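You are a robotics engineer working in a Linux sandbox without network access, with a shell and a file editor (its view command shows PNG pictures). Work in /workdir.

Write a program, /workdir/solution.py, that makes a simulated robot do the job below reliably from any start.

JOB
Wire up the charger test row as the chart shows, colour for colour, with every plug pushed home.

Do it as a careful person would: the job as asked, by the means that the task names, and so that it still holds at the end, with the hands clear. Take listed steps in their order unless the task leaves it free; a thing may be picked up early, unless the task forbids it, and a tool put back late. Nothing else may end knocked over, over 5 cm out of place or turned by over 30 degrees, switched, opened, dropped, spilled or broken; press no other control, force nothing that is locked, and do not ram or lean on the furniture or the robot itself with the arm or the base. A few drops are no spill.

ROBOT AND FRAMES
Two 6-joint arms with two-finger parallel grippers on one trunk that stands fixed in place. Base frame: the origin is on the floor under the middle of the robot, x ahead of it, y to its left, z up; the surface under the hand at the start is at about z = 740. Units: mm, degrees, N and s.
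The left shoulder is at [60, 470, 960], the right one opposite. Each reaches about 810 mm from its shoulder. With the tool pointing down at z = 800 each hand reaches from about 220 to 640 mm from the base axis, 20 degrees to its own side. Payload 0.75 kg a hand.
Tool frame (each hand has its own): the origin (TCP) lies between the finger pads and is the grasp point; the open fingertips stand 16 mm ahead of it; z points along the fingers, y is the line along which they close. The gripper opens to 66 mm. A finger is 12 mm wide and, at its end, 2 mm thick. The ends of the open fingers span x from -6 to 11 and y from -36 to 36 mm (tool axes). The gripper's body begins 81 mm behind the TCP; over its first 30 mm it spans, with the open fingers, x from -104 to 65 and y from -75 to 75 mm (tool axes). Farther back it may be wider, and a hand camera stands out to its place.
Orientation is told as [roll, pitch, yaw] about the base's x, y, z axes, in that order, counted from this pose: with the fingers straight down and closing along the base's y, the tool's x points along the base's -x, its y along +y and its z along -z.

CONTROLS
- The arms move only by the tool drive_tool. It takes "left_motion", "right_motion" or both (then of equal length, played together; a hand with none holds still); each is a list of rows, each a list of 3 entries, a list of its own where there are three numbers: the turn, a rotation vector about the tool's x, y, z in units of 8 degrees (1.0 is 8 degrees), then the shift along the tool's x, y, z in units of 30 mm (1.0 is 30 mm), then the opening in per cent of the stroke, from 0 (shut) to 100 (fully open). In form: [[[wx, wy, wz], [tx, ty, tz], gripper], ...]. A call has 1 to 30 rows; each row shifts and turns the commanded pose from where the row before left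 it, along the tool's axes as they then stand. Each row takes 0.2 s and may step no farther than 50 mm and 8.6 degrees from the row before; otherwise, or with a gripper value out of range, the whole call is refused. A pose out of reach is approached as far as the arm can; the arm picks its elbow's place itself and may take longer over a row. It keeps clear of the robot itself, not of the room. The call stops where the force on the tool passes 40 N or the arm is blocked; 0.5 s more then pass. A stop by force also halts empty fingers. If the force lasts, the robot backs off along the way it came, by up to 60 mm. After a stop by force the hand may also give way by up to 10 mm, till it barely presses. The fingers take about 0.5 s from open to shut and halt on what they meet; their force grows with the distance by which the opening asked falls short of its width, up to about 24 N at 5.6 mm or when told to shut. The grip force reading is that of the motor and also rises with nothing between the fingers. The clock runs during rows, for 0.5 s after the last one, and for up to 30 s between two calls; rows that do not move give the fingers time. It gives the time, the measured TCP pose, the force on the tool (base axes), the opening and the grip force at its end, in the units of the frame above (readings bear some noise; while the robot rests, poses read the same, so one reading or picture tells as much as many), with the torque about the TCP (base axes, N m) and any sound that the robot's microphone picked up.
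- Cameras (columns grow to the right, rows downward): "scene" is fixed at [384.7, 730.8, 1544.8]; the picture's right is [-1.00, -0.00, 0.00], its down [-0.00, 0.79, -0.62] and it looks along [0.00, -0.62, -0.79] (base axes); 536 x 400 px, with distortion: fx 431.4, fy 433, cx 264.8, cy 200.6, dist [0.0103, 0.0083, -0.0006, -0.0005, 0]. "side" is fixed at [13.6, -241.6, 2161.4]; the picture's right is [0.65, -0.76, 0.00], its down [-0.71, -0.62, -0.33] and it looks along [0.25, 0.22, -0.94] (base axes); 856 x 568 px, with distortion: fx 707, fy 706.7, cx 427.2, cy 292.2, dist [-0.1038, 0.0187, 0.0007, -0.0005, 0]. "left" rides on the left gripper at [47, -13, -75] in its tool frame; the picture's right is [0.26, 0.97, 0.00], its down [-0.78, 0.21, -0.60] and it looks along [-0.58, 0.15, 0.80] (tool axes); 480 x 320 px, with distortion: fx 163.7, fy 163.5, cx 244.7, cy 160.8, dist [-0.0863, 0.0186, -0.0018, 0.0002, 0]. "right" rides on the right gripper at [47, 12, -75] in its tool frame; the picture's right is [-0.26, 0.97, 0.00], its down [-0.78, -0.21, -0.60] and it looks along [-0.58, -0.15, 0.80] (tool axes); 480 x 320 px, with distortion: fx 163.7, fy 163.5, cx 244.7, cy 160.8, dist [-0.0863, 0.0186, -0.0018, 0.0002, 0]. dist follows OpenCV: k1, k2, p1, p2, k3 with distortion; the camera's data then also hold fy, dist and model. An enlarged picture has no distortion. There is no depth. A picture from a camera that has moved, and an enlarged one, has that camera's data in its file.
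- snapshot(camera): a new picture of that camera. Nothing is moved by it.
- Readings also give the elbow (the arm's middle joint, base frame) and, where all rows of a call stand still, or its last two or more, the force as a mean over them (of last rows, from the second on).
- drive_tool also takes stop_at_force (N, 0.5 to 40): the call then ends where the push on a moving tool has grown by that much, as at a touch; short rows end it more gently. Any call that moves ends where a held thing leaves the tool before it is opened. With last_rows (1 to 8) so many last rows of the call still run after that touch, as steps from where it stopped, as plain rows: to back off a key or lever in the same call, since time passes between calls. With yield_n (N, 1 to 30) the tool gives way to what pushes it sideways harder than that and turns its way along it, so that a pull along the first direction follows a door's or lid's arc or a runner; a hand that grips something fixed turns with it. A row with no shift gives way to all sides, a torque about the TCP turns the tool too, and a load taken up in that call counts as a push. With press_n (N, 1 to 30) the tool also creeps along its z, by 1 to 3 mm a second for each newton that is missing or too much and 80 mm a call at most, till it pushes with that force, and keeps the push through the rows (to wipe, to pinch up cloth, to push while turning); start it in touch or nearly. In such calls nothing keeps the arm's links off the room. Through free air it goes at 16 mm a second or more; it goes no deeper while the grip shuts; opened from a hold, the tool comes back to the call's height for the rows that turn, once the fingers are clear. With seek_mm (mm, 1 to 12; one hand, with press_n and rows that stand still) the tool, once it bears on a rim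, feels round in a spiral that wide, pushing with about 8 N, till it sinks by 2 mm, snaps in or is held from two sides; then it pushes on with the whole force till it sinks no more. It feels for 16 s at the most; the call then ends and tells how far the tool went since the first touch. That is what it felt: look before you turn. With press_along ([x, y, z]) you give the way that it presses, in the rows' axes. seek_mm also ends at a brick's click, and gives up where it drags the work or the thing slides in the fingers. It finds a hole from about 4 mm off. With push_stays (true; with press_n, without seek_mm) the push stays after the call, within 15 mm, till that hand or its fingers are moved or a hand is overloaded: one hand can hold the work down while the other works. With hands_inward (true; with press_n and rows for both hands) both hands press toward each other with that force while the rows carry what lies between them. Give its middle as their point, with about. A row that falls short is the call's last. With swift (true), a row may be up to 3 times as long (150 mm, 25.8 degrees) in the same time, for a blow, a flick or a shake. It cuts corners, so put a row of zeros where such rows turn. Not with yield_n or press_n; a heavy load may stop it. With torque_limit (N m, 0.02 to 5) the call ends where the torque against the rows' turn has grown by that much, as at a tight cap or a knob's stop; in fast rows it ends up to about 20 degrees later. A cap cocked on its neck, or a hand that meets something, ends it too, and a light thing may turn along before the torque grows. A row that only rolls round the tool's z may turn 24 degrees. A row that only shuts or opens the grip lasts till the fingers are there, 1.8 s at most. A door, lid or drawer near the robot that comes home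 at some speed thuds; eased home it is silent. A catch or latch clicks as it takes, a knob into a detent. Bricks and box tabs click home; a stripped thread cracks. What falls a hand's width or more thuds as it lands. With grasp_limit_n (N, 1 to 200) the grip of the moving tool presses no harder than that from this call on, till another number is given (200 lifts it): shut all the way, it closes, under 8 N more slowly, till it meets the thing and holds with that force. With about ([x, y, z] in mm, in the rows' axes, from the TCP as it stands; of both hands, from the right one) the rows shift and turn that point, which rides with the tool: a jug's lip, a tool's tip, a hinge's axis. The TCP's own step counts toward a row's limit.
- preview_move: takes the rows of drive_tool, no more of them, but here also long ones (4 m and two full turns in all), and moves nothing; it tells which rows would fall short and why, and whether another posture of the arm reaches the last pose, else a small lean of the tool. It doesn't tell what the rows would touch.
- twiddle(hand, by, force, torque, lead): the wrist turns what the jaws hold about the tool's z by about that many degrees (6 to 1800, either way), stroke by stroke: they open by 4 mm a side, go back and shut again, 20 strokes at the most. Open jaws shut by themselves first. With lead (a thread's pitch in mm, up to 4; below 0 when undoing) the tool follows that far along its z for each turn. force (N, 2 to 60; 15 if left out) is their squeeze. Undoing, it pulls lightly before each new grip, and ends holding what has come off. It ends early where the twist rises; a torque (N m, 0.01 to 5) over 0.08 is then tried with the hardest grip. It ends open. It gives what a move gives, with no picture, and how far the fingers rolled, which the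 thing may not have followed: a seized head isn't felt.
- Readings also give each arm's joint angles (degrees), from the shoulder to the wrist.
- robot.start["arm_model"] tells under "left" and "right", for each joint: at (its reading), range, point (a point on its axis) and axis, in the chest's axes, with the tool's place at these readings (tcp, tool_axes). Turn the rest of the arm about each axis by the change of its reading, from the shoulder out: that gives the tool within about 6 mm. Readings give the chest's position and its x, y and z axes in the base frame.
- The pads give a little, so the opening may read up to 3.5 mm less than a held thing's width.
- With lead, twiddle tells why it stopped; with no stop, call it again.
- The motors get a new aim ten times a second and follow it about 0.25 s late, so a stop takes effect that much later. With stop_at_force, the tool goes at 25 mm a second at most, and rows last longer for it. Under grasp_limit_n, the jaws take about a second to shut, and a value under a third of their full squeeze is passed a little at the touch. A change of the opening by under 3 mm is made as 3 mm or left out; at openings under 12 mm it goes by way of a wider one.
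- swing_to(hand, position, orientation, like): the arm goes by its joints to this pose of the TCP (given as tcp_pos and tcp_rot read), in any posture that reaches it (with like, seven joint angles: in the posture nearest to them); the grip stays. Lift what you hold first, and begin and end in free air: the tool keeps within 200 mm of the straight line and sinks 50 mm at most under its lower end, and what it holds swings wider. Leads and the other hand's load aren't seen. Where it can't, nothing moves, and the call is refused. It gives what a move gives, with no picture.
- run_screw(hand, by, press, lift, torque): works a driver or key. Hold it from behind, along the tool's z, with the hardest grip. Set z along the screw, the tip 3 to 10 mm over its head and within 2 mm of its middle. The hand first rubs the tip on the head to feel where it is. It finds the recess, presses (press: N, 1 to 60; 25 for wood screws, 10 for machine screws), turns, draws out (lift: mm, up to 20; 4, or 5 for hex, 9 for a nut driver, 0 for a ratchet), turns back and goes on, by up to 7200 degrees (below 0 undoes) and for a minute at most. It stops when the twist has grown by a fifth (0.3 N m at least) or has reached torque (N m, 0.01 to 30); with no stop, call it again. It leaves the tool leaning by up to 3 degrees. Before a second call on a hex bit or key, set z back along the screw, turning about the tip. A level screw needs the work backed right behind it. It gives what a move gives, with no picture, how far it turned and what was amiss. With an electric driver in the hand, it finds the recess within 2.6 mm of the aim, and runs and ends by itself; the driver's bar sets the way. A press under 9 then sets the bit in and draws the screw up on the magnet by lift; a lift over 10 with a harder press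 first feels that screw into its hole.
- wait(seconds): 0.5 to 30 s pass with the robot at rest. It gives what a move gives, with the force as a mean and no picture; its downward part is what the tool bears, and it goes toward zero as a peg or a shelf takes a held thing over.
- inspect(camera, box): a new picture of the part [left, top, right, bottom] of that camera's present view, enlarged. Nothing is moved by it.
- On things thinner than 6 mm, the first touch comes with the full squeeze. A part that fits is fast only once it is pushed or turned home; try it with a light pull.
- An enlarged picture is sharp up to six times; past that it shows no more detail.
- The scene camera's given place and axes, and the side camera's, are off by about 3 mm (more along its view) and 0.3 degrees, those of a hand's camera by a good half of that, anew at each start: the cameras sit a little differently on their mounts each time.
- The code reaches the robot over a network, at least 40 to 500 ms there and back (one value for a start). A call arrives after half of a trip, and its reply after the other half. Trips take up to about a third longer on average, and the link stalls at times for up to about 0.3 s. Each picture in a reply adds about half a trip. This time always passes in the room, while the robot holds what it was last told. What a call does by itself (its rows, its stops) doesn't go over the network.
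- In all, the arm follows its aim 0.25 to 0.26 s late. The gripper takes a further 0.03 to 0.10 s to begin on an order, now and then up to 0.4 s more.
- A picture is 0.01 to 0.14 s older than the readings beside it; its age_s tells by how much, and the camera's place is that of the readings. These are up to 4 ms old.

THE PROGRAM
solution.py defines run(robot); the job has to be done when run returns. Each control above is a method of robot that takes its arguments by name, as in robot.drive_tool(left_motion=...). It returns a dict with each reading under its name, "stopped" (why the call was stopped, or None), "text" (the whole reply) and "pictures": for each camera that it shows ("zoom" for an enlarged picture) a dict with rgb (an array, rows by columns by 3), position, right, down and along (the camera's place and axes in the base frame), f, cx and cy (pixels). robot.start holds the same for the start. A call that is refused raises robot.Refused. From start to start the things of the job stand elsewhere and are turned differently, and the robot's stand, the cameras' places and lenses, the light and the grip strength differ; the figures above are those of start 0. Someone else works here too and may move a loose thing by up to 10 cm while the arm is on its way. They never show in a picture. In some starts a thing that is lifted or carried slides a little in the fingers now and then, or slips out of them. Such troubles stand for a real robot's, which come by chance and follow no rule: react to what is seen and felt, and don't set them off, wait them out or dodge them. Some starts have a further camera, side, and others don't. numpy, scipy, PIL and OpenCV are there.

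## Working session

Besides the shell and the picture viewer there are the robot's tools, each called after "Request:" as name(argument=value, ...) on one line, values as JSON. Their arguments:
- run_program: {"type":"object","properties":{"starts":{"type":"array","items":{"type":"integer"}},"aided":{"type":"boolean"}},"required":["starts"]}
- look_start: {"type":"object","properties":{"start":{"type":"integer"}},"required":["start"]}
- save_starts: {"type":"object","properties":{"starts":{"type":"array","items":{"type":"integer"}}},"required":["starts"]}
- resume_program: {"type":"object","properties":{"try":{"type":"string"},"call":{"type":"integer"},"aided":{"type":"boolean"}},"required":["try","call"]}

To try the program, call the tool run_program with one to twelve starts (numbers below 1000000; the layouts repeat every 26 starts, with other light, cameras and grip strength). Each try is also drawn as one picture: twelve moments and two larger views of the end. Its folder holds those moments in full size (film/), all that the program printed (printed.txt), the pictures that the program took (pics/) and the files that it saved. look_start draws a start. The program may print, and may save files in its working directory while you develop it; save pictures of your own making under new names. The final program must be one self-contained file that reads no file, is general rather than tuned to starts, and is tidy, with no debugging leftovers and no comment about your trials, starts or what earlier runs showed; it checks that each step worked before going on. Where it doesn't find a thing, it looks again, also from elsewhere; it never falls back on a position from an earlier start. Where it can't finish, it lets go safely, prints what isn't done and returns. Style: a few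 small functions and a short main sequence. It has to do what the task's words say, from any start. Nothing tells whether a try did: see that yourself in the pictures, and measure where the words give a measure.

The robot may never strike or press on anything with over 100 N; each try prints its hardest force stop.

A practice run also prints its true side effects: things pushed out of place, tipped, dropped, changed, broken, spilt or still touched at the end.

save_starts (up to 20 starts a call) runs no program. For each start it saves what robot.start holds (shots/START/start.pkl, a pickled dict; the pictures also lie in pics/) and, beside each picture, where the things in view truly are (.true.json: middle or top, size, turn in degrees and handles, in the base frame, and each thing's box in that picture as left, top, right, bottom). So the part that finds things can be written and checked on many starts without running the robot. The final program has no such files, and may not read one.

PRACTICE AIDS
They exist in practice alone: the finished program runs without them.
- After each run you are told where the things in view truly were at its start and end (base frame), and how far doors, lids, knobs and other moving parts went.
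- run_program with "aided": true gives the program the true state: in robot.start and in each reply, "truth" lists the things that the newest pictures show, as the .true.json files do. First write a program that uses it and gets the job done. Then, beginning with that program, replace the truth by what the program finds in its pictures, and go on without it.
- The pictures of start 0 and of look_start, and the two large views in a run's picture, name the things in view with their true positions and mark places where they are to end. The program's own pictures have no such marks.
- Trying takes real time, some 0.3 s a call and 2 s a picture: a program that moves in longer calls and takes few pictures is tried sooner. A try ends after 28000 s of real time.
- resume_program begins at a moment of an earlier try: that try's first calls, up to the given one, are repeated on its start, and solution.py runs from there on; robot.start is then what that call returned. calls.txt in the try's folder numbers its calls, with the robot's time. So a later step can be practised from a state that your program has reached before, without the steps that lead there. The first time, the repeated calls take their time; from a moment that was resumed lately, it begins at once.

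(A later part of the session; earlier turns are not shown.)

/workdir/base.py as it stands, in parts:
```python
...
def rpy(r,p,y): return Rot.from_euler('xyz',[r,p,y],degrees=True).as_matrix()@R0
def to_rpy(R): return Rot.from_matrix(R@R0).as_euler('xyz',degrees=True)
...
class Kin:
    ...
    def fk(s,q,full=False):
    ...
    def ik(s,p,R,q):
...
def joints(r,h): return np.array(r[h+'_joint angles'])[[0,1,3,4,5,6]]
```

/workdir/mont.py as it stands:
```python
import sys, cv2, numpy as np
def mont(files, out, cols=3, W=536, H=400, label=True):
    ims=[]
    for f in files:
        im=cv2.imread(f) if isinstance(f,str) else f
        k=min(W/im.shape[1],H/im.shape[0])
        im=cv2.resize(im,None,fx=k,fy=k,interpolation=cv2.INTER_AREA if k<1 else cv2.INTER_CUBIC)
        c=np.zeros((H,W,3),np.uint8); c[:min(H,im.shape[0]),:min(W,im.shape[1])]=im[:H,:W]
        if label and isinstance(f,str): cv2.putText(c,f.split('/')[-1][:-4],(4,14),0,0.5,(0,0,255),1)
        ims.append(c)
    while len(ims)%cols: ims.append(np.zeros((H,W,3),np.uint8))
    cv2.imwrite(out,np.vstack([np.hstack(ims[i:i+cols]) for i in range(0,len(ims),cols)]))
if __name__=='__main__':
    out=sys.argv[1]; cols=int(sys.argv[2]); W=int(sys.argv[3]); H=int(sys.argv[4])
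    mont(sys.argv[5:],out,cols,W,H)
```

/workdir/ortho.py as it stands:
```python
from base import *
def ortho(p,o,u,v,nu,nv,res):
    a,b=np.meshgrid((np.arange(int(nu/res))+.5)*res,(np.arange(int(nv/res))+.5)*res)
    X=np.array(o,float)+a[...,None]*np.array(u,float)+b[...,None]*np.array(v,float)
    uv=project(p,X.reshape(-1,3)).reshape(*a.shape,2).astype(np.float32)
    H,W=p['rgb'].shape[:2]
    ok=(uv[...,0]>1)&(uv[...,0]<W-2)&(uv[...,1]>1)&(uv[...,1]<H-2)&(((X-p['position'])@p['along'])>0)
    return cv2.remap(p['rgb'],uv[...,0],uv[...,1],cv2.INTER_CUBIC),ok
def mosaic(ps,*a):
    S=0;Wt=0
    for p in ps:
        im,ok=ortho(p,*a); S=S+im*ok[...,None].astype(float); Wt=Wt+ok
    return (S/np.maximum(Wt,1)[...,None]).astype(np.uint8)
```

View /workdir/m.png

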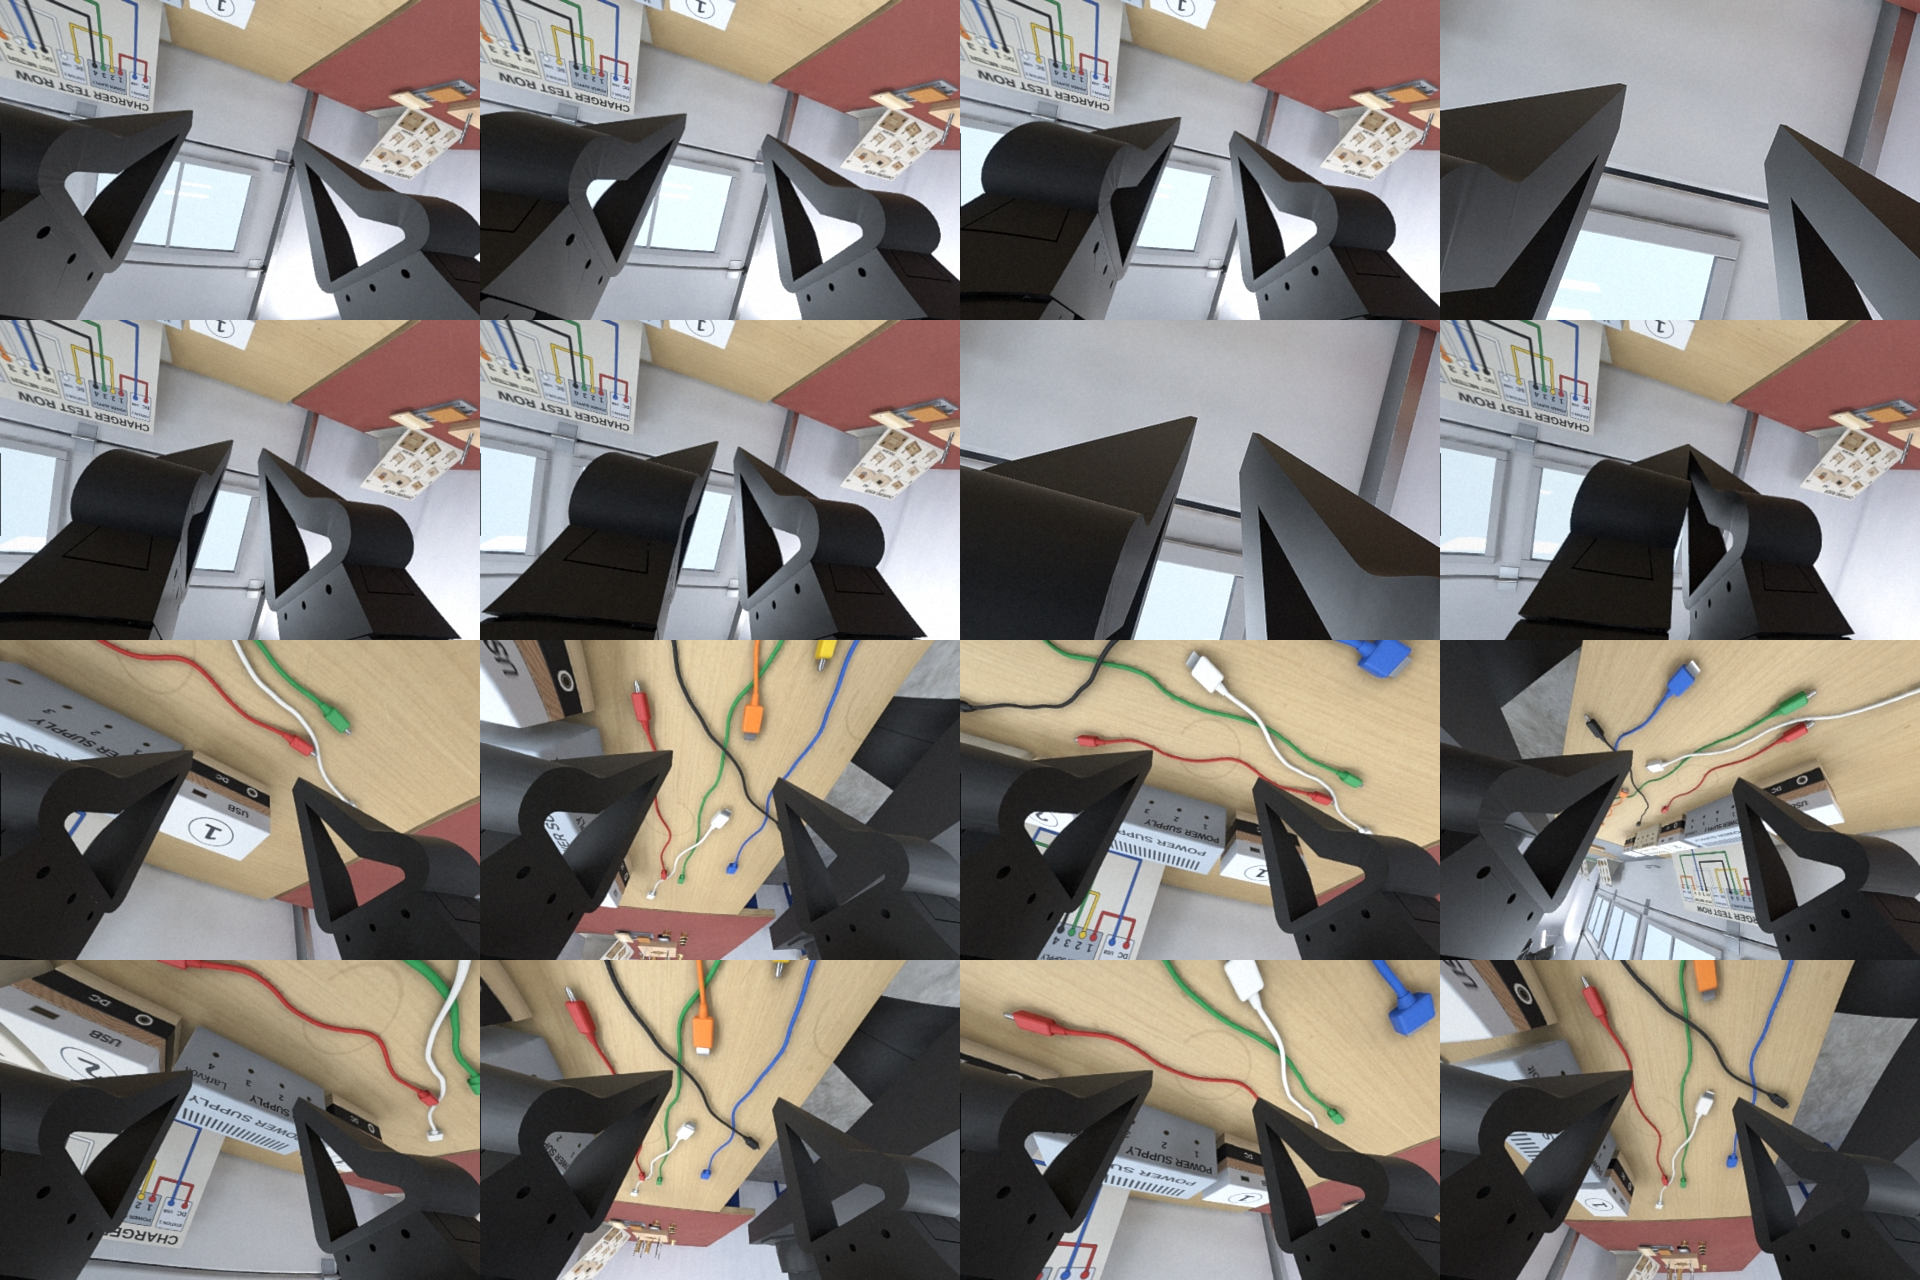

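```bash
cd /workdir; python3 -c "
from ortho import *
L=pickle.load(open(f'runs/007_start4/log.pkl','rb'))
rng=np.random.default_rng(0)
for i in range(16): rng.normal(size=3); rng.normal(size=3)
O=np.array([526.8,-74.7,740]); Rr=Rot.from_euler('z',-5.6,degrees=True).as_matrix()
k=16
for h,sg in (('left',1),('right',-1)):
    for i in range(30):
        y=sg*rng.uniform(-60,360)
        if i%2==0:
            P=O+Rr@[rng.uniform(-110,-40),y,rng.uniform(60,160)]; R=rpy(rng.uniform(-5,5),rng.uniform(-35,0),rng.uniform(-15,15)-5.6)
        else:
            P=O+Rr@[rng.uniform(-200,-80),y,rng.uniform(70,160)]; R=rpy(0,rng.uniform(-25,0),rng.choice([-1,1])*rng.uniform(60,90))
        r=L[k]['r']; 
        if 20<k<34 or k>70: print(k,P,to_rpy(R),r[h+'_tcp_pos'],r[h+'_tcp_rot'],r[h+'_joint angles'],[x for x in r['text'].split('\n') if ':' not in x[:45] or 'short' in x])
        k+=1
"
```

```text
21 [346.03 -21.94 835.95] [  0.   -10.35  84.29] [349.1, -21.2, 838.3] [-0.2, -10.2, 84.0] [61.6, 66.1, 0.0, 22.4, -6.0, 99.8, 144.9] ["left joints allow a turn about the tool's z of: [320.0, -30.0]"]
22 [454.53 108.63 841.29] [  3.18 -13.07   8.17] [450.5, 108.0, 826.9] [4.3, -12.1, 8.0] [47.5, 42.0, 0.0, 71.9, -13.9, 63.5, 61.8] ["left joints allow a turn about the tool's z of: [230.0, -110.0]"]
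23 [403.04  33.04 863.45] [ 0.   -3.79 64.36] [404.1, 34.3, 866.6] [-0.2, -3.7, 64.5] [52.9, 48.5, 0.0, 50.7, -3.4, 82.3, 117.8] ["left joints allow a turn about the tool's z of: [290.0, -50.0]"]
24 [491.52  40.02 804.31] [  3.23 -20.46   4.29] [490.4, 36.0, 812.3] [2.3, -20.7, 4.7] [51.1, 57.1, 0.0, 47.2, -20.0, 67.0, 62.7] ["left joints allow a turn about the tool's z of: [230.0, -110.0]"]
25 [ 365.9  -115.01  817.08] [ 0.   -8.68 81.08] [460.5, 2.9, 810.8] [0.5, -18.1, 23.9] [55.1, 70.1, 0.0, 21.0, -17.9, 86.1, 79.8] ['left hand out of reach, approached as far as the arm can: row 3 (row 3: joint 2 at its end (1 is at the shoulder); short by 10.0 mm and 4.0 degrees)', "left joints allow a turn about the tool's z of: [250.0, -90.0]"]
26 [458.99 269.96 886.48] [ -4.41 -21.67  -7.71] [514.7, 23.1, 832.2] [0.6, -19.3, 8.9] [49.6, 70.6, 0.0, 16.1, -16.8, 83.7, 59.0] ['left hand out of reach, approached as far as the arm can: row 3 (row 3: joint 2 at its end (1 is at the shoulder); short by 36.0 mm and 7.0 degrees)', "left joints allow a turn about the tool's z of: [230.0, -110.0]"]
27 [458.55  78.01 879.81] [  0.   -17.28 -68.1 ] [515.3, 22.8, 831.3] [0.6, -19.4, 8.3] [49.6, 71.0, 0.0, 15.4, -16.7, 83.9, 58.4] ['left hand out of reach, approached as far as the arm can: row 1 (row 1: joint 2 at its end (1 is at the shoulder); short by 24.0 mm and 7.0 degrees)', "left joints allow a turn about the tool's z of: [230.0, -110.0]"]
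28 [508.24 231.08 851.07] [ -1.56  -0.18 -11.12] [376.2, 108.7, 783.8] [-1.8, -2.3, 65.1] [50.0, 38.6, 0.0, 86.8, -3.5, 54.0, 117.1] ["left joints allow a turn about the tool's z of: [290.0, -50.0]"]
29 [434.5  -48.83 883.11] [ 0.   -8.3  87.77] [480.6, 49.6, 813.1] [-1.2, -3.1, 105.7] [45.8, 69.9, 0.0, 19.1, -2.5, 93.1, 151.4] ['left hand out of reach, approached as far as the arm can: row 6 (row 6: joint 2 at its end (1 is at the shoulder); short by 16.0 mm and 5.0 degrees)', "left joints allow a turn about the tool's z of: [320.0, -20.0]"]
30 [502.1  183.21 824.71] [ -3.59 -11.55   0.84] [462.1, 206.8, 765.5] [-13.8, -11.6, 25.4] [34.4, 33.8, 0.0, 103.5, -6.4, 25.1, 63.7] ["left joints allow a turn about the tool's z of: [240.0, -110.0]"]
31 [375.99 -49.7  891.92] [  0.   -10.96  77.35] [432.2, -5.4, 856.5] [-5.6, -2.2, 88.8] [53.8, 67.0, 0.0, 16.8, -5.7, 94.5, 142.0] ['left hand out of reach, approached as far as the arm can: row 9 (row 9: joint 2 at its end (1 is at the shoulder); short by 13.0 mm and 4.0 degrees)', "left joints allow a turn about the tool's z of: [310.0, -30.0]"]
32 [456.07 -46.13 852.34] [-4.11 -0.63 -3.46] [512.7, 4.2, 819.7] [-13.9, -4.4, 8.0] [44.2, 70.1, 0.0, 18.6, 5.2, 77.7, 51.2] ["left joints allow a turn about the tool's z of: [220.0, -120.0]"]
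33 [ 414.44 -121.27  898.04] [  0.   -10.25  65.63] [511.9, 2.8, 823.1] [-13.8, -4.1, 11.7] [44.7, 70.9, 0.0, 16.3, 4.4, 79.1, 55.5] ['left hand out of reach, approached as far as the arm can: row 1 (row 1: joint 2 at its end (1 is at the shoulder); short by 7.0 mm and 4.0 degrees)', "left joints allow a turn about the tool's z of: [230.0, -120.0]"]
71 [ 392.25 -354.46  889.96] [ 0.   -9.21 70.69] [422.8, -370.9, 885.4] [1.8, -3.6, 74.8] [13.2, 11.8, 0.0, 109.7, 4.7, 58.5, -64.1] ["right joints allow a turn about the tool's z of: [240.0, -110.0]"]
72 [ 417.31 -226.62  877.75] [ -3.3  -14.8   -4.52] [437.1, -245.6, 869.6] [-8.3, -12.5, 1.1] [37.1, 20.9, 0.0, 100.6, -17.3, 54.6, 46.5] ["right joints allow a turn about the tool's z of: [120.0, -220.0]"]
73 [ 396.89 -285.23  819.88] [  0.    -9.38 -78.43] [424.4, -305.5, 822.8] [-2.9, -13.3, -73.2] [30.3, 25.7, 0.0, 103.0, -14.3, 58.1, 112.1] ["right joints allow a turn about the tool's z of: [60.0, -280.0]"]
74 [ 435.53 -298.33  873.29] [  0.2 -18.8 -12. ] [460.7, -315.3, 861.5] [-6.1, -16.1, -6.1] [27.6, 17.9, 0.0, 107.7, -19.6, 46.0, 47.2] ["right joints allow a turn about the tool's z of: [120.0, -220.0]"]
75 [407.26 -99.4  872.61] [  0.   -20.11 -89.16] [421.2, -120.7, 854.3] [-2.8, -24.9, -83.8] [50.2, 51.6, 0.0, 50.8, -15.7, 97.2, 135.3] ["right joints allow a turn about the tool's z of: [40.0, -310.0]"]
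```

```bash
cd /workdir; cat > rowv.py <<'EOF'
from base import *
from ortho import ortho
# row frame: x into the boxes, y left, z up from the table
ST_Y=(318,0,-318); BIG_Y=(159,-159)
def top_template(res):
    W,H=int(780/res),int(110/res)
    y=390-(np.arange(W)+.5)*res; x=100-(np.arange(H)+.5)*res
    y,x=np.meshgrid(y,x)
    box=np.zeros((H,W),np.float32); ink=box.copy()
    for c in ST_Y:
        box[(abs(y-c)<53)&(x>0)&(x<70)]=1
        ink[abs(np.hypot(y-c,x-35)-24)<res*.7]=.5
        ink[(abs(y-c)<7)&(abs(x-35)<12)]=.6
    for c in BIG_Y:
        box[(abs(y-c)<90)&(x>0)&(x<84)]=1
        ink[(abs(y-c)<70)&(x>46)&(x<74)]=.5
        ink[(abs(y-c)<70)&(x>14)&(x<28)]=.5
    return box,ink
def find_row(p,table=740):
    res=2.5
    box,ink=top_template(res); best=None
    for yaw in np.arange(-20,20.1,1):
        Rz=Rot.from_euler('z',yaw,degrees=True).as_matrix()
        o=Rz@[850,650,table+79]
        im,ok=ortho(p,o,-Rz[:,1],-Rz[:,0],1300,550,res)
        f=np.log(im.astype(np.float32)+8)
        blue=np.clip(f[...,2]-f[...,0],-.45,-.05)*ok; lum=f.mean(2)
        dark=(cv2.morphologyEx(lum,cv2.MORPH_CLOSE,np.ones((7,7)))-lum)*ok*(blue>-.3)
        s=cv2.matchTemplate(blue,box,cv2.TM_CCOEFF_NORMED)+cv2.matchTemplate(cv2.blur(np.minimum(dark,.6),(3,3)).astype(np.float32),ink,cv2.TM_CCOEFF_NORMED)
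        _,m,_,(j,i)=cv2.minMaxLoc(s)
        if best is None or m>best[0]:
            c=o-Rz[:,1]*(j*res+390)-Rz[:,0]*(i*res+100)
            best=(m,np.r_[c[:2],table],yaw)
    return best
if __name__=='__main__':
    out={}
    for i in range(26):
        s=pickle.load(open(f'shots/{i}/start.pkl','rb'))
        a=[find_row(s['pictures'][c]) for c in ('scene','side')]
        print(i,*[f'{m:.2f} {c} {y}' for m,c,y in a],sep='   |   ')
        out[i]=a
    pickle.dump(out,open('rows.pkl','wb'))
EOF
time python3 rowv.py
```

```text
0   |   1.37 [529.71 -30.54 740.  ] -6.0   |   1.43 [532.72 -25.83 740.  ] -6.0
1   |   1.32 [480.25 -22.82 740.  ] -6.0   |   1.15 [479.72 -27.8  740.  ] -6.0
2   |   1.24 [484.43 -30.81 740.  ] -6.0   |   1.14 [482.73 -23.09 740.  ] -6.0
3   |   0.78 [527.75 -73.07 740.  ] -6.0   |   1.51 [529.98 -75.81 740.  ] -6.0
4   |   1.16 [536.91 -81.57 740.  ] -6.0   |   1.45 [522.52 -75.03 740.  ] -6.0
5   |   1.21 [537.15  64.2  740.  ] -6.0   |   1.52 [533.23  74.67 740.  ] -6.0
6   |   1.22 [ 479.21 -128.29  740.  ] -6.0   |   0.89 [ 482.75 -118.61  740.  ] -6.0
7   |   0.85 [531.27  32.14 740.  ] -6.0   |   1.38 [533.5  29.4 740. ] -6.0
8   |   1.23 [525.01 -75.29 740.  ] -6.0   |   1.27 [529.98 -75.81 740.  ] -6.0
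9   |   1.46 [535.19  69.44 740.  ] -6.0   |   1.29 [533.23  74.67 740.  ] -6.0
10   |   1.27 [484.68  67.21 740.  ] -6.0   |   1.54 [476.96  65.5  740.  ] -6.0
11   |   0.52 [477.75  25.2  740.  ] -6.0   |   1.45 [475.    22.97 740.  ] -6.0
12   |   0.99 [575.64 -47.93 740.  ] -6.0   |   1.48 [582.97 -26.08 740.  ] -6.0
13   |   1.02 [518.2  -92.17 740.  ] -6.0   |   1.15 [532.73 -73.59 740.  ] -6.0
14   |   1.19 [580.73  72.19 740.  ] -6.0   |   1.52 [578.76  77.43 740.  ] -6.0
15   |   1.50 [475.8  -65.09 740.  ] -6.0   |   1.17 [479.99 -73.07 740.  ] -6.0
16   |   1.03 [ 483.66 -133.79  740.  ] -6.0   |   1.09 [ 479.74 -123.32  740.  ] -6.0
17   |   1.12 [522.52 -75.03 740.  ] -6.0   |   1.29 [524.74 -77.78 740.  ] -6.0
18   |   1.46 [472.79 -22.04 740.  ] -6.0   |   1.14 [484.43 -30.81 740.  ] -6.0
19   |   1.52 [530.24 -73.33 740.  ] -6.0   |   1.19 [525.01 -75.29 740.  ] -6.0
20   |   1.19 [ 530.51 -118.6   740.  ] -6.0   |   1.38 [ 525.27 -120.57  740.  ] -6.0
21   |   1.30 [479.71  19.97 740.  ] -6.0   |   1.50 [479.71  19.97 740.  ] -6.0
22   |   0.75 [581.51  79.65 740.  ] -6.0   |   0.67 [575.23  67.74 740.  ] -6.0
23   |   1.24 [529.46 -80.79 740.  ] -6.0   |   1.26 [527.49 -75.55 740.  ] -6.0
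24   |   1.33 [530.5  -70.84 740.  ] -6.0   |   1.31 [525.79 -67.83 740.  ] -6.0
25   |   1.33 [525.78 -20.07 740.  ] -6.0   |   1.20 [525.26 -25.04 740.  ] -6.0
real	1m16.094s
user	0m51.615s
sys	0m13.709s
```

```bash
cd /workdir; cat > reach.py <<'EOF'
from base import *
s=pickle.load(open('shots/0/start.pkl','rb'))
K={h:Kin(s,h) for h in ('left','right')}
print(K['left'].pt, K['left'].p, np.linalg.norm(np.diff(np.vstack([K['left'].pt,K['left'].p]),axis=0),axis=1))
SO={'s1dc':(346.5,29),'s1usb':(292,67),'p1':(219,32),'p2':(179,32),'p3':(139,32),'p4':(99,32),'s2dc':(28.5,29),'s2usb':(-26,67),'mdc':(-99,32),'m1':(-139,32),'m2':(-179,32),'m3':(-219,32),'s3dc':(-289.5,29),'s3usb':(-344,67)}
def solve(h,p,R):
    k=K[h]; sg=1 if h=='left' else -1
    j1=np.degrees(np.arctan2(470-sg*p[1],p[0]-60))
    best=None
    for j4 in (0,-60,60):
        try: q=k.ik(p,R,[j1,40,70,j4,50,j1-j4+sg*to_rpy(R)[2]])
        except Exception: continue
        pp,RR=k.fk(q)
        q=(q+180)%360-180
        if np.linalg.norm(pp-p)<.1 and np.all(q>k.range[:,0]+2) and np.all(q<k.range[:,1]-2) and q[2]>6 and q[4]>0: return q
if __name__=='__main__':
  for O in ((580,75),(580,-25),(530,-120),(530,-25),(480,-25)):
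    Rz=Rot.from_euler('z',-5.6,degrees=True).as_matrix()
    print(O)
    for n,(y,z) in SO.items():
        c=np.r_[O,740]+Rz@[-10,y,z]; line=f'  {n:6s} {c.round()}'
        for h in K:
            ok=[]
            for t in range(0,81,10):
                R=rpy(0,-t,-5.6); q=solve(h,c-10*R[:,2],R)
                if q is not None: ok.append(f'{t}({q[4]:.0f})')
            line+=f' | {h[0]}: '+' '.join(ok)
        if abs(c[1])<200: print(line)
EOF
python3 reach.py
```

```text
[[  60.   470.   912. ]
 [  60.   470.   960.1]
 [ 126.9  353.1 1234.7]
 [ 225.5  180.7 1258. ]
 [ 274.8   94.5 1269.7]
 [ 274.1   95.5 1165. ]] [ 273.5   96.3 1070. ] [ 48.1  305.85 199.97  99.99 104.71  95.01]
(580, 75)
  p4     [580. 175. 772.] | l: 0(83) 10(62) 20(45) 30(31) 40(23) 50(24) 60(34) 70(46) 80(59) | r: 
  s2dc   [573. 104. 769.] | l: 20(54) 30(40) 40(31) 50(29) 60(35) 70(45) 80(56) | r: 
  s2usb  [568.  50. 807.] | l: 30(53) 40(42) 50(37) 60(38) 70(45) 80(54) | r: 
  mdc    [560. -23. 772.] | l:  | r: 50(52) 60(53)
  m1     [556. -62. 772.] | l:  | r: 20(67) 30(55) 40(48) 50(46) 60(49) 70(55)
  m2     [ 553. -102.  772.] | l:  | r: 10(71) 20(57) 30(47) 40(41) 50(42) 60(46) 70(54) 80(63)
  m3     [ 549. -142.  772.] | l:  | r: 0(78) 10(62) 20(50) 30(40) 40(36) 50(38) 60(45) 70(54) 80(64)
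(580, -25)
  p1     [591. 194. 772.] | l: 10(62) 20(45) 30(30) 40(21) 50(22) 60(33) 70(46) 80(59) | r: 
  p2     [588. 154. 772.] | l: 10(67) 20(49) 30(35) 40(25) 50(25) 60(33) 70(45) 80(57) | r: 
  p3     [584. 114. 772.] | l: 20(55) 30(40) 40(30) 50(28) 60(34) 70(44) 80(55) | r: 
  p4     [580.  75. 772.] | l: 20(63) 30(46) 40(36) 50(32) 60(36) 70(44) 80(54) | r: 
  s2dc   [573.   4. 769.] | l: 50(42) 60(41) | r: 
  s2usb  [568. -50. 807.] | l:  | r: 30(63) 40(53) 50(49) 60(50) 70(55) 80(61)
  mdc    [ 560. -123.  772.] | l:  | r: 10(68) 20(54) 30(44) 40(39) 50(39) 60(45) 70(53) 80(63)
  m1     [ 556. -162.  772.] | l:  | r: 0(77) 10(61) 20(48) 30(38) 40(34) 50(36) 60(43) 70(53) 80(64)
(530, -120)
  s1usb  [549. 172. 807.] | l: 0(77) 10(60) 20(45) 30(33) 40(25) 50(26) 60(35) 70(48) 80(60) | r: 
  p1     [541.  99. 772.] | l: 10(66) 20(50) 30(38) 40(31) 50(31) 60(38) 70(48) 80(59) | r: 
  p2     [538.  59. 772.] | l: 20(57) 30(44) 40(36) 50(35) 60(40) 70(48) 80(58) | r: 
  p3     [534.  19. 772.] | l: 30(52) 40(42) 50(39) 60(42) 70(49) 80(57) | r: 
  p4     [530. -20. 772.] | l: 40(50) 50(45) 60(45) 70(50) | r: 30(61) 40(54) 50(52) 60(54) 70(59)
  s2dc   [523. -91. 769.] | l:  | r: 10(66) 20(54) 30(46) 40(42) 50(43) 60(49) 70(57) 80(66)
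  s2usb  [ 518. -145.  807.] | l:  | r: 0(74) 10(61) 20(50) 30(41) 40(38) 50(40) 60(46) 70(56) 80(66)
(530, -25)
  p1     [541. 194. 772.] | l: 0(68) 10(52) 20(38) 30(26) 40(21) 50(26) 60(38) 70(52) 80(65) | r: 
  p2     [538. 154. 772.] | l: 0(73) 10(56) 20(42) 30(30) 40(25) 50(28) 60(38) 70(50) 80(63) | r: 
  p3     [534. 114. 772.] | l: 0(80) 10(61) 20(47) 30(35) 40(29) 50(31) 60(39) 70(50) 80(61) | r: 
  p4     [530.  75. 772.] | l: 10(69) 20(53) 30(41) 40(34) 50(34) 60(40) 70(49) 80(60) | r: 
  s2dc   [523.   4. 769.] | l: 30(53) 40(44) 50(41) 60(43) 70(50) | r: 50(56)
  s2usb  [518. -50. 807.] | l: 50(52) 60(50) 70(52) | r: 10(81) 20(65) 30(56) 40(50) 50(49) 60(52) 70(58) 80(66)
  mdc    [ 510. -123.  772.] | l:  | r: 0(72) 10(59) 20(48) 30(41) 40(38) 50(41) 60(48) 70(57) 80(67)
  m1     [ 506. -162.  772.] | l:  | r: 0(66) 10(53) 20(42) 30(35) 40(34) 50(38) 60(47) 70(57) 80(68)
(480, -25)
  p1     [491. 194. 772.] | l: 0(60) 10(46) 20(33) 30(23) 40(22) 50(31) 60(44) 70(57) 80(70) | r: 
  p2     [488. 154. 772.] | l: 0(63) 10(49) 20(37) 30(28) 40(26) 50(32) 60(43) 70(56) 80(68) | r: 
  p3     [484. 114. 772.] | l: 0(68) 10(54) 20(41) 30(32) 40(29) 50(34) 60(43) 70(54) 80(66) | r: 
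  p4     [480.  75. 772.] | l: 0(74) 10(59) 20(47) 30(38) 40(34) 50(36) 60(44) 70(54) 80(64) | r: 
  s2dc   [473.   4. 769.] | l: 10(74) 20(59) 30(48) 40(43) 50(42) 60(47) 70(54) 80(63) | r: 20(68) 30(60) 40(56) 50(56) 60(59) 70(64)
  s2usb  [468. -50. 807.] | l: 30(65) 40(55) 50(51) 60(52) 70(56) 80(62) | r: 0(82) 10(69) 20(59) 30(52) 40(50) 50(51) 60(55) 70(62) 80(70)
  mdc    [ 460. -123.  772.] | l:  | r: 0(63) 10(52) 20(44) 30(39) 40(39) 50(43) 60(51) 70(61) 80(71)
  m1     [ 456. -162.  772.] | l:  | r: 0(58) 10(47) 20(38) 30(34) 40(35) 50(41) 60(51) 70(61) 80(72)
```

```bash
cd /workdir; cat > trk.py <<'EOF'
from base import *
P=dict(zb0=18,zb1=41,zw=55,hs=78,ws=53,ds=70,wb=90,db=84,hb=80,pitch=159,zs=32,dcy=28.5,dcz=29,uy=-26,uz=67,ring=7.3,ringi=5,hole=3.2,uw=7,uh=3,sp=40,
       vx0=46,vx1=74,vp=7.25,vw=1.5,cr=24.5,rb=3,rs=2,foot=1.0)
def lg(c): return np.log(np.array(c,float))
WOOD,WHITE,BLACK,GRAIN,GREY,CREAM,HOLE=map(lg,([190,165,120],[215,215,220],[45,42,40],[165,125,95],[125,135,150],[200,195,180],[60,50,40]))
def row_edges(P=P):
    E=[]  # point, tangent, across(toward side b), face normal, colour step a->b, tag
    def line(a,b,across,normal,step,tag,gap=4,back=(0,0,0)):
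        a,b=np.array(a,float),np.array(b,float); L=np.linalg.norm(b-a); n=max(2,int(L/gap))
        for t in (np.arange(n)+.5)/n: E.append((a+t*(b-a),(b-a)/L,across,normal,step,back,tag))
    def circle(c,r,u,v,normal,step,tag,n=12):
        for t in np.arange(n)*2*np.pi/n:
            o=np.cos(t)*u+np.sin(t)*v; E.append((c+r*o,np.cross(normal,o),o,normal,step,(0,0,0),tag))
    X,Y,Z=np.eye(3)
    def slot(c,step):
        for s in (1,-1):
            line(c+s*P['uh']*Z-(P['uw']-1)*Y,c+s*P['uh']*Z+(P['uw']-1)*Y,s*Z,-X,step,1,2.5)
            line(c+s*P['uw']*Y-(P['uh']-1)*Z,c+s*P['uw']*Y+(P['uh']-1)*Z,s*Y,-X,step,1,1.3)
    for c in (2*P['pitch'],0,-2*P['pitch']):
        w=P['ws'];d=P['ds']
        for z,step in ((P['zb0'],BLACK-WOOD),(P['zb1'],GRAIN-BLACK),(P['zw'],WHITE-GRAIN)):
            line([0,c-w+3,z],[0,c+w-3,z],Z,-X,step,2,6)
            for s in (1,-1): line([3,c+s*w,z],[d-3,c+s*w,z],Z,s*Y,step,3,8)
        dc=np.array([0,c+P['dcy'],P['dcz']])
        circle(dc,P['ring'],Y,Z,-X,BLACK-WHITE,1,16); circle(dc,P['ringi'],Y,Z,-X,WHITE-BLACK,1)
        slot(np.array([0,c+P['uy'],P['uz']]),WHITE-HOLE)
        for s in (1,-1):
            line([.6,c+s*(w-.6)+s*.6,P['zb0']+2],[.6,c+s*w,P['zb1']-2],s*Y,-X,WOOD-BLACK,4,4,s*Y)
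            line([.6,c+s*w,P['zw']+2],[.6,c+s*w,P['hs']-3],s*Y,-X,WOOD-WHITE,4,5,s*Y)
            line([4,c+s*(w-.3),P['hs']-.5],[d-4,c+s*(w-.3),P['hs']-.5],s*Y,Z,WOOD-WHITE,5,8,s*Y)
        line([d-.5,c-w+4,P['hs']-.5],[d-.5,c+w-4,P['hs']-.5],X,Z,WOOD-WHITE,5,8,X)
        circle(np.array([d/2,c,P['hs']]),P['cr']+.3,X,Y,Z,(WHITE-BLACK)*.4,6,20)
    for c,col in ((P['pitch'],GREY),(-P['pitch'],CREAM)):
        w=P['wb'];d=P['db']
        for k in range(4):
            o=np.array([0,c+(1.5-k)*P['sp'],P['zs']])
            if c>0 or k==0: circle(o,P['hole'],Y,Z,-X,col-HOLE,1)
            else: slot(o,col-HOLE)
        line([0,c-w+5,P['foot']],[0,c+w-5,P['foot']],Z,-X,col-WOOD-(col-WOOD).mean(),7,6)
        for s in (1,-1):
            line([1,c+s*(w-.5),5],[1,c+s*(w-.5),P['hb']-5],s*Y,-X,WOOD-col-(WOOD-col).mean(),8,8,s*Y)
            line([5,c+s*(w-.5),P['hb']-1],[d-5,c+s*(w-.5),P['hb']-1],s*Y,Z,WOOD-col,9,8,s*Y)
        line([d-1,c-w+5,P['hb']-1],[d-1,c+w-5,P['hb']-1],X,Z,WOOD-col,9,8,X)
        for k in range(20):
            y=c+(k-9.5)*P['vp']
            for x,s in ((P['vx0'],-1),(P['vx1'],1)): E.append((np.array([x,y,P['hb']]),Y,s*X,Z,col-HOLE,(0,0,0),10))
    return [np.array([e[i] for e in E],float) for i in range(7)]
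def boxes(P=P):
    return [([0,c-P['ws'],0],[P['ds'],c+P['ws'],P['hs']]) for c in (2*P['pitch'],0,-2*P['pitch'])]+[([0,c-P['wb'],0],[P['db'],c+P['wb'],P['hb']]) for c in (P['pitch'],-P['pitch'])]
BOXES=boxes()
def visible(E,eye):
    X,T,A,N,S,B,tag=E; d=eye-X; d/=np.linalg.norm(d,axis=1)[:,None]
    ok=((d*N).sum(1)>.15)&((d*B).sum(1)<=0)
    o=X+2*N
    for lo,hi in BOXES:
        t=np.stack([(np.array(lo)-o),(np.array(hi)-o)])/np.where(abs(d)<1e-9,1e-9,d)
        ok&=~((t.min(0).max(1)<t.max(0).min(1))&(t.max(0).min(1)>0))
    return ok
def cam(p): return np.array([p['right'],p['down'],p['along']]).T, np.array(p['position'],float)
def pix(p,Xc):
    z=np.maximum(Xc[...,2],1); x=Xc[...,0]/z; y=Xc[...,1]/z
    if 'dist' in p:
        k1,k2,p1,p2,k3=p['dist']; r2=np.minimum(x*x+y*y,6); g=1+k1*r2+k2*r2*r2
        x,y=x*g+2*p1*x*y+p2*(r2+2*x*x), y*g+p1*(r2+2*y*y)+2*p2*x*y
    return np.stack([p['f']*x+p['cx'],p.get('fy',p['f'])*y+p['cy']],-1)
FINGER=[[(x,y,z) for x,y,z in [(6.3,0,16.5),(-6.3,0,16.5),(6.3,2.5,16.5),(-6.3,2.5,16.5),(12,0,-48),(-12,0,-48),(11,17,-20),(-11,17,-20),(12,17,-48),(-12,17,-48)]],
        [(s*12,y,z) for s in (1,-1) for y,z in [(12,-18),(24,-18),(31,-22),(34,-30),(32,-40),(0,-48)]],
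        [(s*x,y,z) for s in (1,-1) for x,y,z in [(12,0,-40),(12,33,-36),(15,0,-68),(15,36,-68)]]]
def finger_mask(p,Rt,pt,opening,grow=1):
    Rc,pc=cam(p); m=np.zeros(p['rgb'].shape[:2],np.uint8)
    for s in (1,-1):
        for part in FINGER:
            V=(np.array(part)+[0,opening/2,0])*[1,s,1]
            uv=pix({k:p[k] for k in ('f','cx','cy')} if 'dist' not in p else p,((V@Rt.T+pt)-pc)@Rc)
            cv2.fillConvexPoly(m,cv2.convexHull(np.round(uv).astype(np.int32)),1)
    return cv2.dilate(m,np.ones((2*grow+1,)*2,np.uint8))
def sample(im,uv): 
    uv=uv.astype(np.float32)
    return cv2.remap(im,uv[...,0],uv[...,1],cv2.INTER_LINEAR,borderMode=cv2.BORDER_CONSTANT,borderValue=0)
def prep(p,mask,blur=.6):
    im=cv2.GaussianBlur(p['rgb'].astype(np.float32),(0,0),blur)
    ok=np.zeros(mask.shape,np.float32); ok[2:-2,3:-3]=1; ok[mask>0]=0
    return im,ok
def strength(im,ok,uv,nrm,S,ts):
    """edge strength along the normals at offsets ts"""
    a=uv[:,None]+ts[None,:,None]*nrm[:,None]
    lo,hi=sample(im,a-.8*nrm[:,None]),sample(im,a+.8*nrm[:,None])
    base=.5*(sample(im,a-2.5*nrm[:,None])+sample(im,a+2.5*nrm[:,None]))+15
    g=((hi-lo)/base*S[:,None]).sum(2)/(S*S).sum(1)[:,None]
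    return g*(sample(ok,a-2*nrm[:,None])>.99)*(sample(ok,a+2*nrm[:,None])>.99)
def flat(p,R,t,X,T,A):
    """R,t: camera axes and place in the object's frame"""
    Xc=(X-t)@R; uv=pix(p,Xc); tn=pix(p,Xc+.1*T@R)-uv; tn/=np.linalg.norm(tn,axis=1)[:,None]+1e-12
    n=tn[:,::-1]*[1,-1]; n*=np.sign(((pix(p,Xc+.1*A@R)-uv)*n).sum(1))[:,None]
    return Xc,uv,n
def peak(g,ts):
    i=np.clip(g.argmax(1),1,len(ts)-2); k=np.arange(len(g)); a,b,c=g[k,i-1],g[k,i],g[k,i+1]
    good=(b>=a)&(b>=c)&(a>0)&(c>0)
    return ts[i]+(ts[1]-ts[0])*np.clip((a-c)/np.minimum(2*(a-2*b+c),-1e-9),-.5,.5),b*good
def jac(p,Xc,n):
    J=[]; uv=pix(p,Xc)
    for k in range(6):
        e=np.eye(3)[k%3]; d=-e*.01+0*Xc if k<3 else -np.cross(e,Xc)*1e-4
        J.append(((pix(p,Xc+d)-uv)*n).sum(1)/(.01 if k<3 else 1e-4))
    return np.array(J).T
def coarse(p,im,ok,E,R,t,span,step=.7):
    v=visible(E,t); X,T,A,S=E[0][v],E[1][v],E[2][v],E[4][v]
    Xc,uv,n=flat(p,R,t,X,T,A); H,W=ok.shape
    k=(Xc[:,2]>20)&(uv[:,0]>-20)&(uv[:,0]<W+20)&(uv[:,1]>-20)&(uv[:,1]<H+20)
    Xc,n,S=Xc[k],n[k],S[k]
    if len(Xc)<20: return R,0
    L=np.log(cv2.GaussianBlur(im,(0,0),1.0)+15); ok2=cv2.erode(ok,np.ones((5,5)))
    gx,gy=cv2.Sobel(L,-1,1,0)/8*ok2[...,None],cv2.Sobel(L,-1,0,1)/8*ok2[...,None]
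    a=np.arange(-span,span+.01,step); G=np.stack(np.meshgrid(a,a,a[::2]),-1).reshape(-1,3)
    Rs=Rot.from_rotvec(np.radians(G)).as_matrix()
    uv=pix(p,Xc@Rs)
    Sn=S/(S*S).sum(1)[:,None]
    al=(sample(gx,uv)*Sn).sum(2); be=(sample(gy,uv)*Sn).sum(2)
    sc=np.clip(al*n[:,0]+be*n[:,1]-abs(al*n[:,1]-be*n[:,0]),-.02,.1).sum(1)
    i=sc.argmax(); return R@Rs[i],sc[i]
def track(p,mask,E,R,t,sig=(10,4),span=6,reach=(5,4,3,2,2,1.5,1.5)):
    im,ok=prep(p,mask); R0_,t0=R,t; prior=np.diag(1/np.r_[[sig[0]]*3,[np.radians(sig[1])]*3]**2)
    if span: R,_=coarse(p,im,ok,E,R,t,span)
    for r in reach:
        v=np.flatnonzero(visible(E,t)); Xc,uv,n=flat(p,R,t,E[0][v],E[1][v],E[2][v])
        k=(Xc[:,2]>20)&(sample(ok,uv[None])[0]>.99) if len(v) else np.zeros(0,bool)
        v,Xc,uv,n=v[k],Xc[k],uv[k],n[k]
        if len(v)<10: return None
        ts=np.arange(-r-.5,r+.51,.5); g=strength(im,ok,uv,n,E[4][v],ts)
        d,s=peak(g*np.exp(-(ts/r)**2*.2),ts); w0=np.clip(s/.25,0,1)**2*(s>.06)*np.where(np.isin(E[6][v],(1,2,3)),1,.3)
        J=jac(p,Xc,n); x=np.zeros(6); x0=np.r_[R.T@(t0-t),Rot.from_matrix(R.T@R0_).as_rotvec()]
        for it in range(6):
            e=d-J@x; w=w0/(1+(e/(r/4))**2)/.5**2
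            Hs=J.T@(J*w[:,None])+prior; x=np.linalg.solve(Hs,J.T@(w*d)+prior@x0)
        t=t+R@x[:3]; R=R@Rot.from_rotvec(x[3:]).as_matrix()
    good=(s>.06)&(abs(e)<.8)
    return dict(R=R,t=t,H=Hs,n=len(v),good=good.sum(),idx=v,e=e,s=s,w=w,uv=uv,nrm=n,tgt=uv+d[:,None]*n,okk=good)
def draw(p,f,mask=None,k=2):
    im=cv2.resize(p['rgb'][:,:,::-1],None,fx=k,fy=k,interpolation=cv2.INTER_CUBIC)
    if mask is not None:
        cs,_=cv2.findContours(cv2.resize(mask,None,fx=k,fy=k,interpolation=0),cv2.RETR_LIST,cv2.CHAIN_APPROX_NONE); cv2.drawContours(im,cs,-1,(255,255,0),1)
    if f:
        for u,g in zip(f['uv'],f['okk']): cv2.circle(im,tuple(np.round((u+.5)*k-.5).astype(int)),1,(0,255,0) if g else (0,0,255),-1)
    return im
EOF
cat > a1.py <<'EOF'
from trk import *
from mont import mont
L=pickle.load(open(f'runs/007_start4/log.pkl','rb'))
E=row_edges(); O=np.array([526.8,-74.7,740]); Rr=Rot.from_euler('z',-5.6,degrees=True).as_matrix()
ims=[];F=[]
for i,l in enumerate(L):
    if l['tag']!='row': continue
    p=l['pic']; h=l['cam']; r=l['r']; Rc,pc=cam(p)
    m=finger_mask(p,rpy(*r[h+'_tcp_rot']),np.array(r[h+'_tcp_pos']),r[h+'_opening'])
    f=track(p,m,E,Rr.T@Rc,Rr.T@(pc-O))
    ims.append(draw(p,f,m)); F.append((i,f))
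    if f: print(i,h,f['n'],f['good'],'dt',Rr@f['t']+O-pc,'dR',np.degrees(Rot.from_matrix(Rr@f['R']@Rc.T).as_rotvec()),'q',joints(r,h))
mont(ims[:6],'m.png',2,960,640)
pickle.dump(F,open('F.pkl','wb'))
EOF
time python3 a1.py
```

```text
16 left 215 166 dt [-7.21  3.46  2.26] dR [-1.26  0.58  0.47] q [27.7 31.  86.1 -1.5 55.3 35.2]
17 left 64 58 dt [-2.56 -3.87 -4.18] dR [0.1  0.46 1.48] q [ 55.1  62.   27.6  -1.3  91.7 137.2]
18 left 221 143 dt [-2.51 -1.75  3.56] dR [-0.68  1.78  0.93] q [42.3 31.  84.5 -1.1 56.2 37.1]
19 left 588 402 dt [-7.87  2.21 -0.58] dR [-1.29 -0.24  0.85] q [ 23.4   3.4 126.   28.9  38.3 -67.8]
20 left 341 232 dt [-2.06  0.69 -0.24] dR [-0.15  1.58  0.73] q [ 50.5  45.9  61.5 -24.   57.5  66.4]
21 left 26 20 dt [ 4.62  3.82 -0.87] dR [-1.06  2.56 -0.31] q [ 61.6  66.1  22.4  -6.   99.8 144.9]
22 left 213 124 dt [-4.37 -2.34 -0.58] dR [-0.38  0.95  1.31] q [ 47.5  42.   71.9 -13.9  63.5  61.8]
23 left 221 183 dt [ 0.07 -2.66 -3.08] dR [-0.31  1.44  0.86] q [ 52.9  48.5  50.7  -3.4  82.3 117.8]
24 left 184 98 dt [ 0.28 -0.55  0.98] dR [-0.12  2.41  1.1 ] q [ 51.1  57.1  47.2 -20.   67.   62.7]
25 left 201 143 dt [-12.6    3.74  -3.34] dR [-1.79 -1.45 -1.  ] q [ 55.1  70.1  21.  -17.9  86.1  79.8]
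26 left 233 122 dt [-0.33  6.54  0.29] dR [-1.8   2.21 -1.02] q [ 49.6  70.6  16.1 -16.8  83.7  59. ]
27 left 271 131 dt [-0.26  9.53  0.03] dR [-2.7   2.11 -1.7 ] q [ 49.6  71.   15.4 -16.7  83.9  58.4]
28 left 17 8 dt [-0.84  0.61 -0.2 ] dR [0.18 1.   1.15] q [ 50.   38.6  86.8  -3.5  54.  117.1]
29 left 42 38 dt [-2.49 -0.13 -0.5 ] dR [-0.63  1.87 -0.18] q [ 45.8  69.9  19.1  -2.5  93.1 151.4]
30 left 119 91 dt [-3.28  1.85 -2.1 ] dR [-0.45 -0.26  1.75] q [ 34.4  33.8 103.5  -6.4  25.1  63.7]
31 left 107 78 dt [ 2.25  2.9  -3.32] dR [-1.06  2.25 -0.25] q [ 53.8  67.   16.8  -5.7  94.5 142. ]
32 left 221 119 dt [1.99 0.77 0.78] dR [-0.42  2.33  0.06] q [44.2 70.1 18.6  5.2 77.7 51.2]
33 left 232 128 dt [0.1  4.79 1.42] dR [-1.81  1.84 -0.71] q [44.7 70.9 16.3  4.4 79.1 55.5]
34 left 211 116 dt [0.29 3.93 2.4 ] dR [-1.55  2.09 -0.49] q [44.1 71.2 18.6  4.8 77.4 52.3]
35 left 257 157 dt [0.17 3.58 2.06] dR [-1.32  1.97 -0.49] q [44.7 71.4 16.6  4.  75.6 46.3]
36 left 162 120 dt [-2.99 -0.12  1.05] dR [-1.03  1.45  0.4 ] q [ 47.4  59.6  40.7  -0.8  86.3 115.9]
37 left 183 105 dt [-6.77 -8.35 -3.13] dR [-0.68 -0.67  3.85] q [45.  37.1 93.6 12.6 23.6 13.6]
38 left 220 167 dt [-2.56  1.29  0.49] dR [-1.05  1.78  0.07] q [ 47.2  70.   21.8  -7.9  89.8 106.8]
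39 left 460 374 dt [-0.44  4.28  0.65] dR [-1.23  1.31 -0.25] q [46.6 57.2 38.   3.3 60.1 30.1]
40 left 382 278 dt [-1.02  4.53  0.73] dR [-1.23  1.26 -0.64] q [46.6 67.4 15.  -0.5 73.6 40. ]
41 left 44 41 dt [-3.89  3.23  3.2 ] dR [-2.4   0.72  0.44] q [24.1 52.1 51.9 13.2 78.9 83. ]
42 left 246 162 dt [-3.48  4.86  2.35] dR [-1.93  0.78 -0.58] q [33.7 68.7 15.2 16.2 94.7 61.7]
43 left 19 4 dt [ 0.4  -1.24 -0.56] dR [-0.76 -0.06 -0.62] q [ 34.6  27.9  85.7   0.4  84.4 135.7]
44 left 16 10 dt [-0.62  0.29 -0.42] dR [-0.83  0.69  0.46] q [ 15.8  17.6 125.2  -2.7  20.7  34.2]
45 left 464 300 dt [-3.69  1.05  4.63] dR [-1.17  1.04  1.01] q [ 28.1  22.2 109.8  35.7  42.  -54.9]
46 right 192 141 dt [ 2.39 -2.56 -1.06] dR [0.04 0.69 4.06] q [ 16.    9.3 116.6   4.6  53.1   8.7]
47 right 244 197 dt [-3.88 -2.67  3.17] dR [ 0.05 -0.08  3.62] q [ 41.8  30.9  76.7 -10.   79.4 126.9]
48 right 340 281 dt [ 2.44  0.58 -1.75] dR [-1.45  0.4   3.74] q [ 14.4   0.1 130.5  -5.4  25.6  16.1]
49 right 75 58 dt [-4.33  0.56 -7.25] dR [-1.19 -1.43  3.09] q [ 52.5  19.3 109.9 -20.7  65.5 136.3]
50 right 222 141 dt [ 0.53  2.69 -3.31] dR [-1.41 -0.46  3.33] q [37.6 29.1 98.1 -3.3 40.9 35.3]
51 right 40 34 dt [-3.28  6.92 -4.96] dR [-2.55 -0.61  2.47] q [ 21.8  14.  125.8 -10.   42.  106.1]
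52 right 252 215 dt [ 0.63  0.67 -2.93] dR [-1.56 -0.07  3.62] q [ 23.4   5.  125.7 -19.2  31.1  52.6]
53 right 397 248 dt [-2.7   4.36 -1.5 ] dR [-1.32 -0.87  3.41] q [ 37.8  24.3  98.2   9.2  49.8 -49.1]
54 right 450 312 dt [1.55 0.98 0.21] dR [-1.24  0.01  3.29] q [ 48.   25.2  89.9 -14.5  51.4  49.2]
55 right 351 242 dt [-0.64 -1.8  -2.08] dR [-1.03  0.06  2.32] q [ 56.   70.5  13.9 -15.8 108.8 130.5]
56 right 290 214 dt [-0.43  7.98 -1.29] dR [-2.55 -0.22  2.16] q [ 46.7  28.6  84.9 -18.8  64.1  73. ]
57 right 381 280 dt [-0.17  3.85  0.36] dR [-1.1  -0.16  3.32] q [ 44.4  35.5  71.7   6.8  63.4 -37. ]
58 right 426 277 dt [ 0.09 -0.2  -0.7 ] dR [-1.02 -0.23  2.86] q [ 51.8  60.3  27.3 -12.1  85.6  68.2]
59 right 205 155 dt [-6.18 -1.31  0.25] dR [-0.12 -0.82  3.86] q [ 47.6  36.5  79.9   0.   64.8 133. ]
60 right 467 379 dt [ 1.31  1.31 -0.38] dR [-1.52 -0.15  3.03] q [ 52.1  38.7  71.7 -24.5  58.4  61.5]
61 right 35 28 dt [ 0.78  4.09 -5.53] dR [-2.   -0.02  3.07] q [ 20.4   8.4 129.2  -5.5  43.3  96.3]
62 right 191 159 dt [-1.78  0.95 -1.56] dR [-1.38 -1.26  3.7 ] q [ 51.7  31.  102.  -37.8  29.6  71.2]
63 right 253 195 dt [ 0.74  2.51 -2.48] dR [-0.56 -1.    3.95] q [ 48.6  32.2  86.2  15.3  46.5 -45.4]
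64 right 142 79 dt [-1.25  5.4  -6.08] dR [-1.98 -1.72  2.1 ] q [ 31.3  24.4 109.7 -19.2  34.4  52. ]
65 right 300 209 dt [ 0.28 -2.42 -0.78] dR [-0.77  0.32  2.33] q [ 61.5  65.9  13.6 -13.8 117.  139.4]
66 right 318 223 dt [ 0.53 -1.5  -2.46] dR [-0.92  0.06  2.19] q [ 61.5  66.3  12.5 -14.1 117.  137.5]
67 right 353 207 dt [ 4.89  4.06 -1.94] dR [-1.23 -0.22  2.25] q [ 79.4  39.4  69.3 -23.8  84.6  82.6]
68 right 388 258 dt [ 0.79 -1.58 -3.77] dR [-1.11 -0.19  2.21] q [ 60.8  67.2  16.1 -17.8 111.3 115.6]
69 right 384 251 dt [ 1.49 -1.83 -3.39] dR [-1.09  0.05  2.16] q [ 60.8  68.   14.4 -17.8 112.1 116. ]
70 right 280 197 dt [-0.7  -1.5   0.09] dR [-0.02 -0.11  4.09] q [25.9 25.7 95.8 -2.5 48.8 13.2]
71 right 588 379 dt [-0.52  4.42  1.02] dR [-1.34  0.36  3.5 ] q [ 13.2  11.8 109.7   4.7  58.5 -64.1]
72 right 248 204 dt [-3.37 -4.48  1.61] dR [-0.05 -0.21  4.52] q [ 37.1  20.9 100.6 -17.3  54.6  46.5]
73 right 129 108 dt [-2.1  -0.85 -0.56] dR [-0.56  0.42  3.93] q [ 30.3  25.7 103.  -14.3  58.1 112.1]
74 right 272 218 dt [ 1.26  0.8  -1.16] dR [-1.36  0.46  3.47] q [ 27.6  17.9 107.7 -19.6  46.   47.2]
75 right 237 171 dt [-6.44 -0.29  3.49] dR [-0.11 -0.2   3.51] q [ 50.2  51.6  50.8 -15.7  97.2 135.3]
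real	0m11.724s
user	0m9.474s
sys	0m1.668s
```

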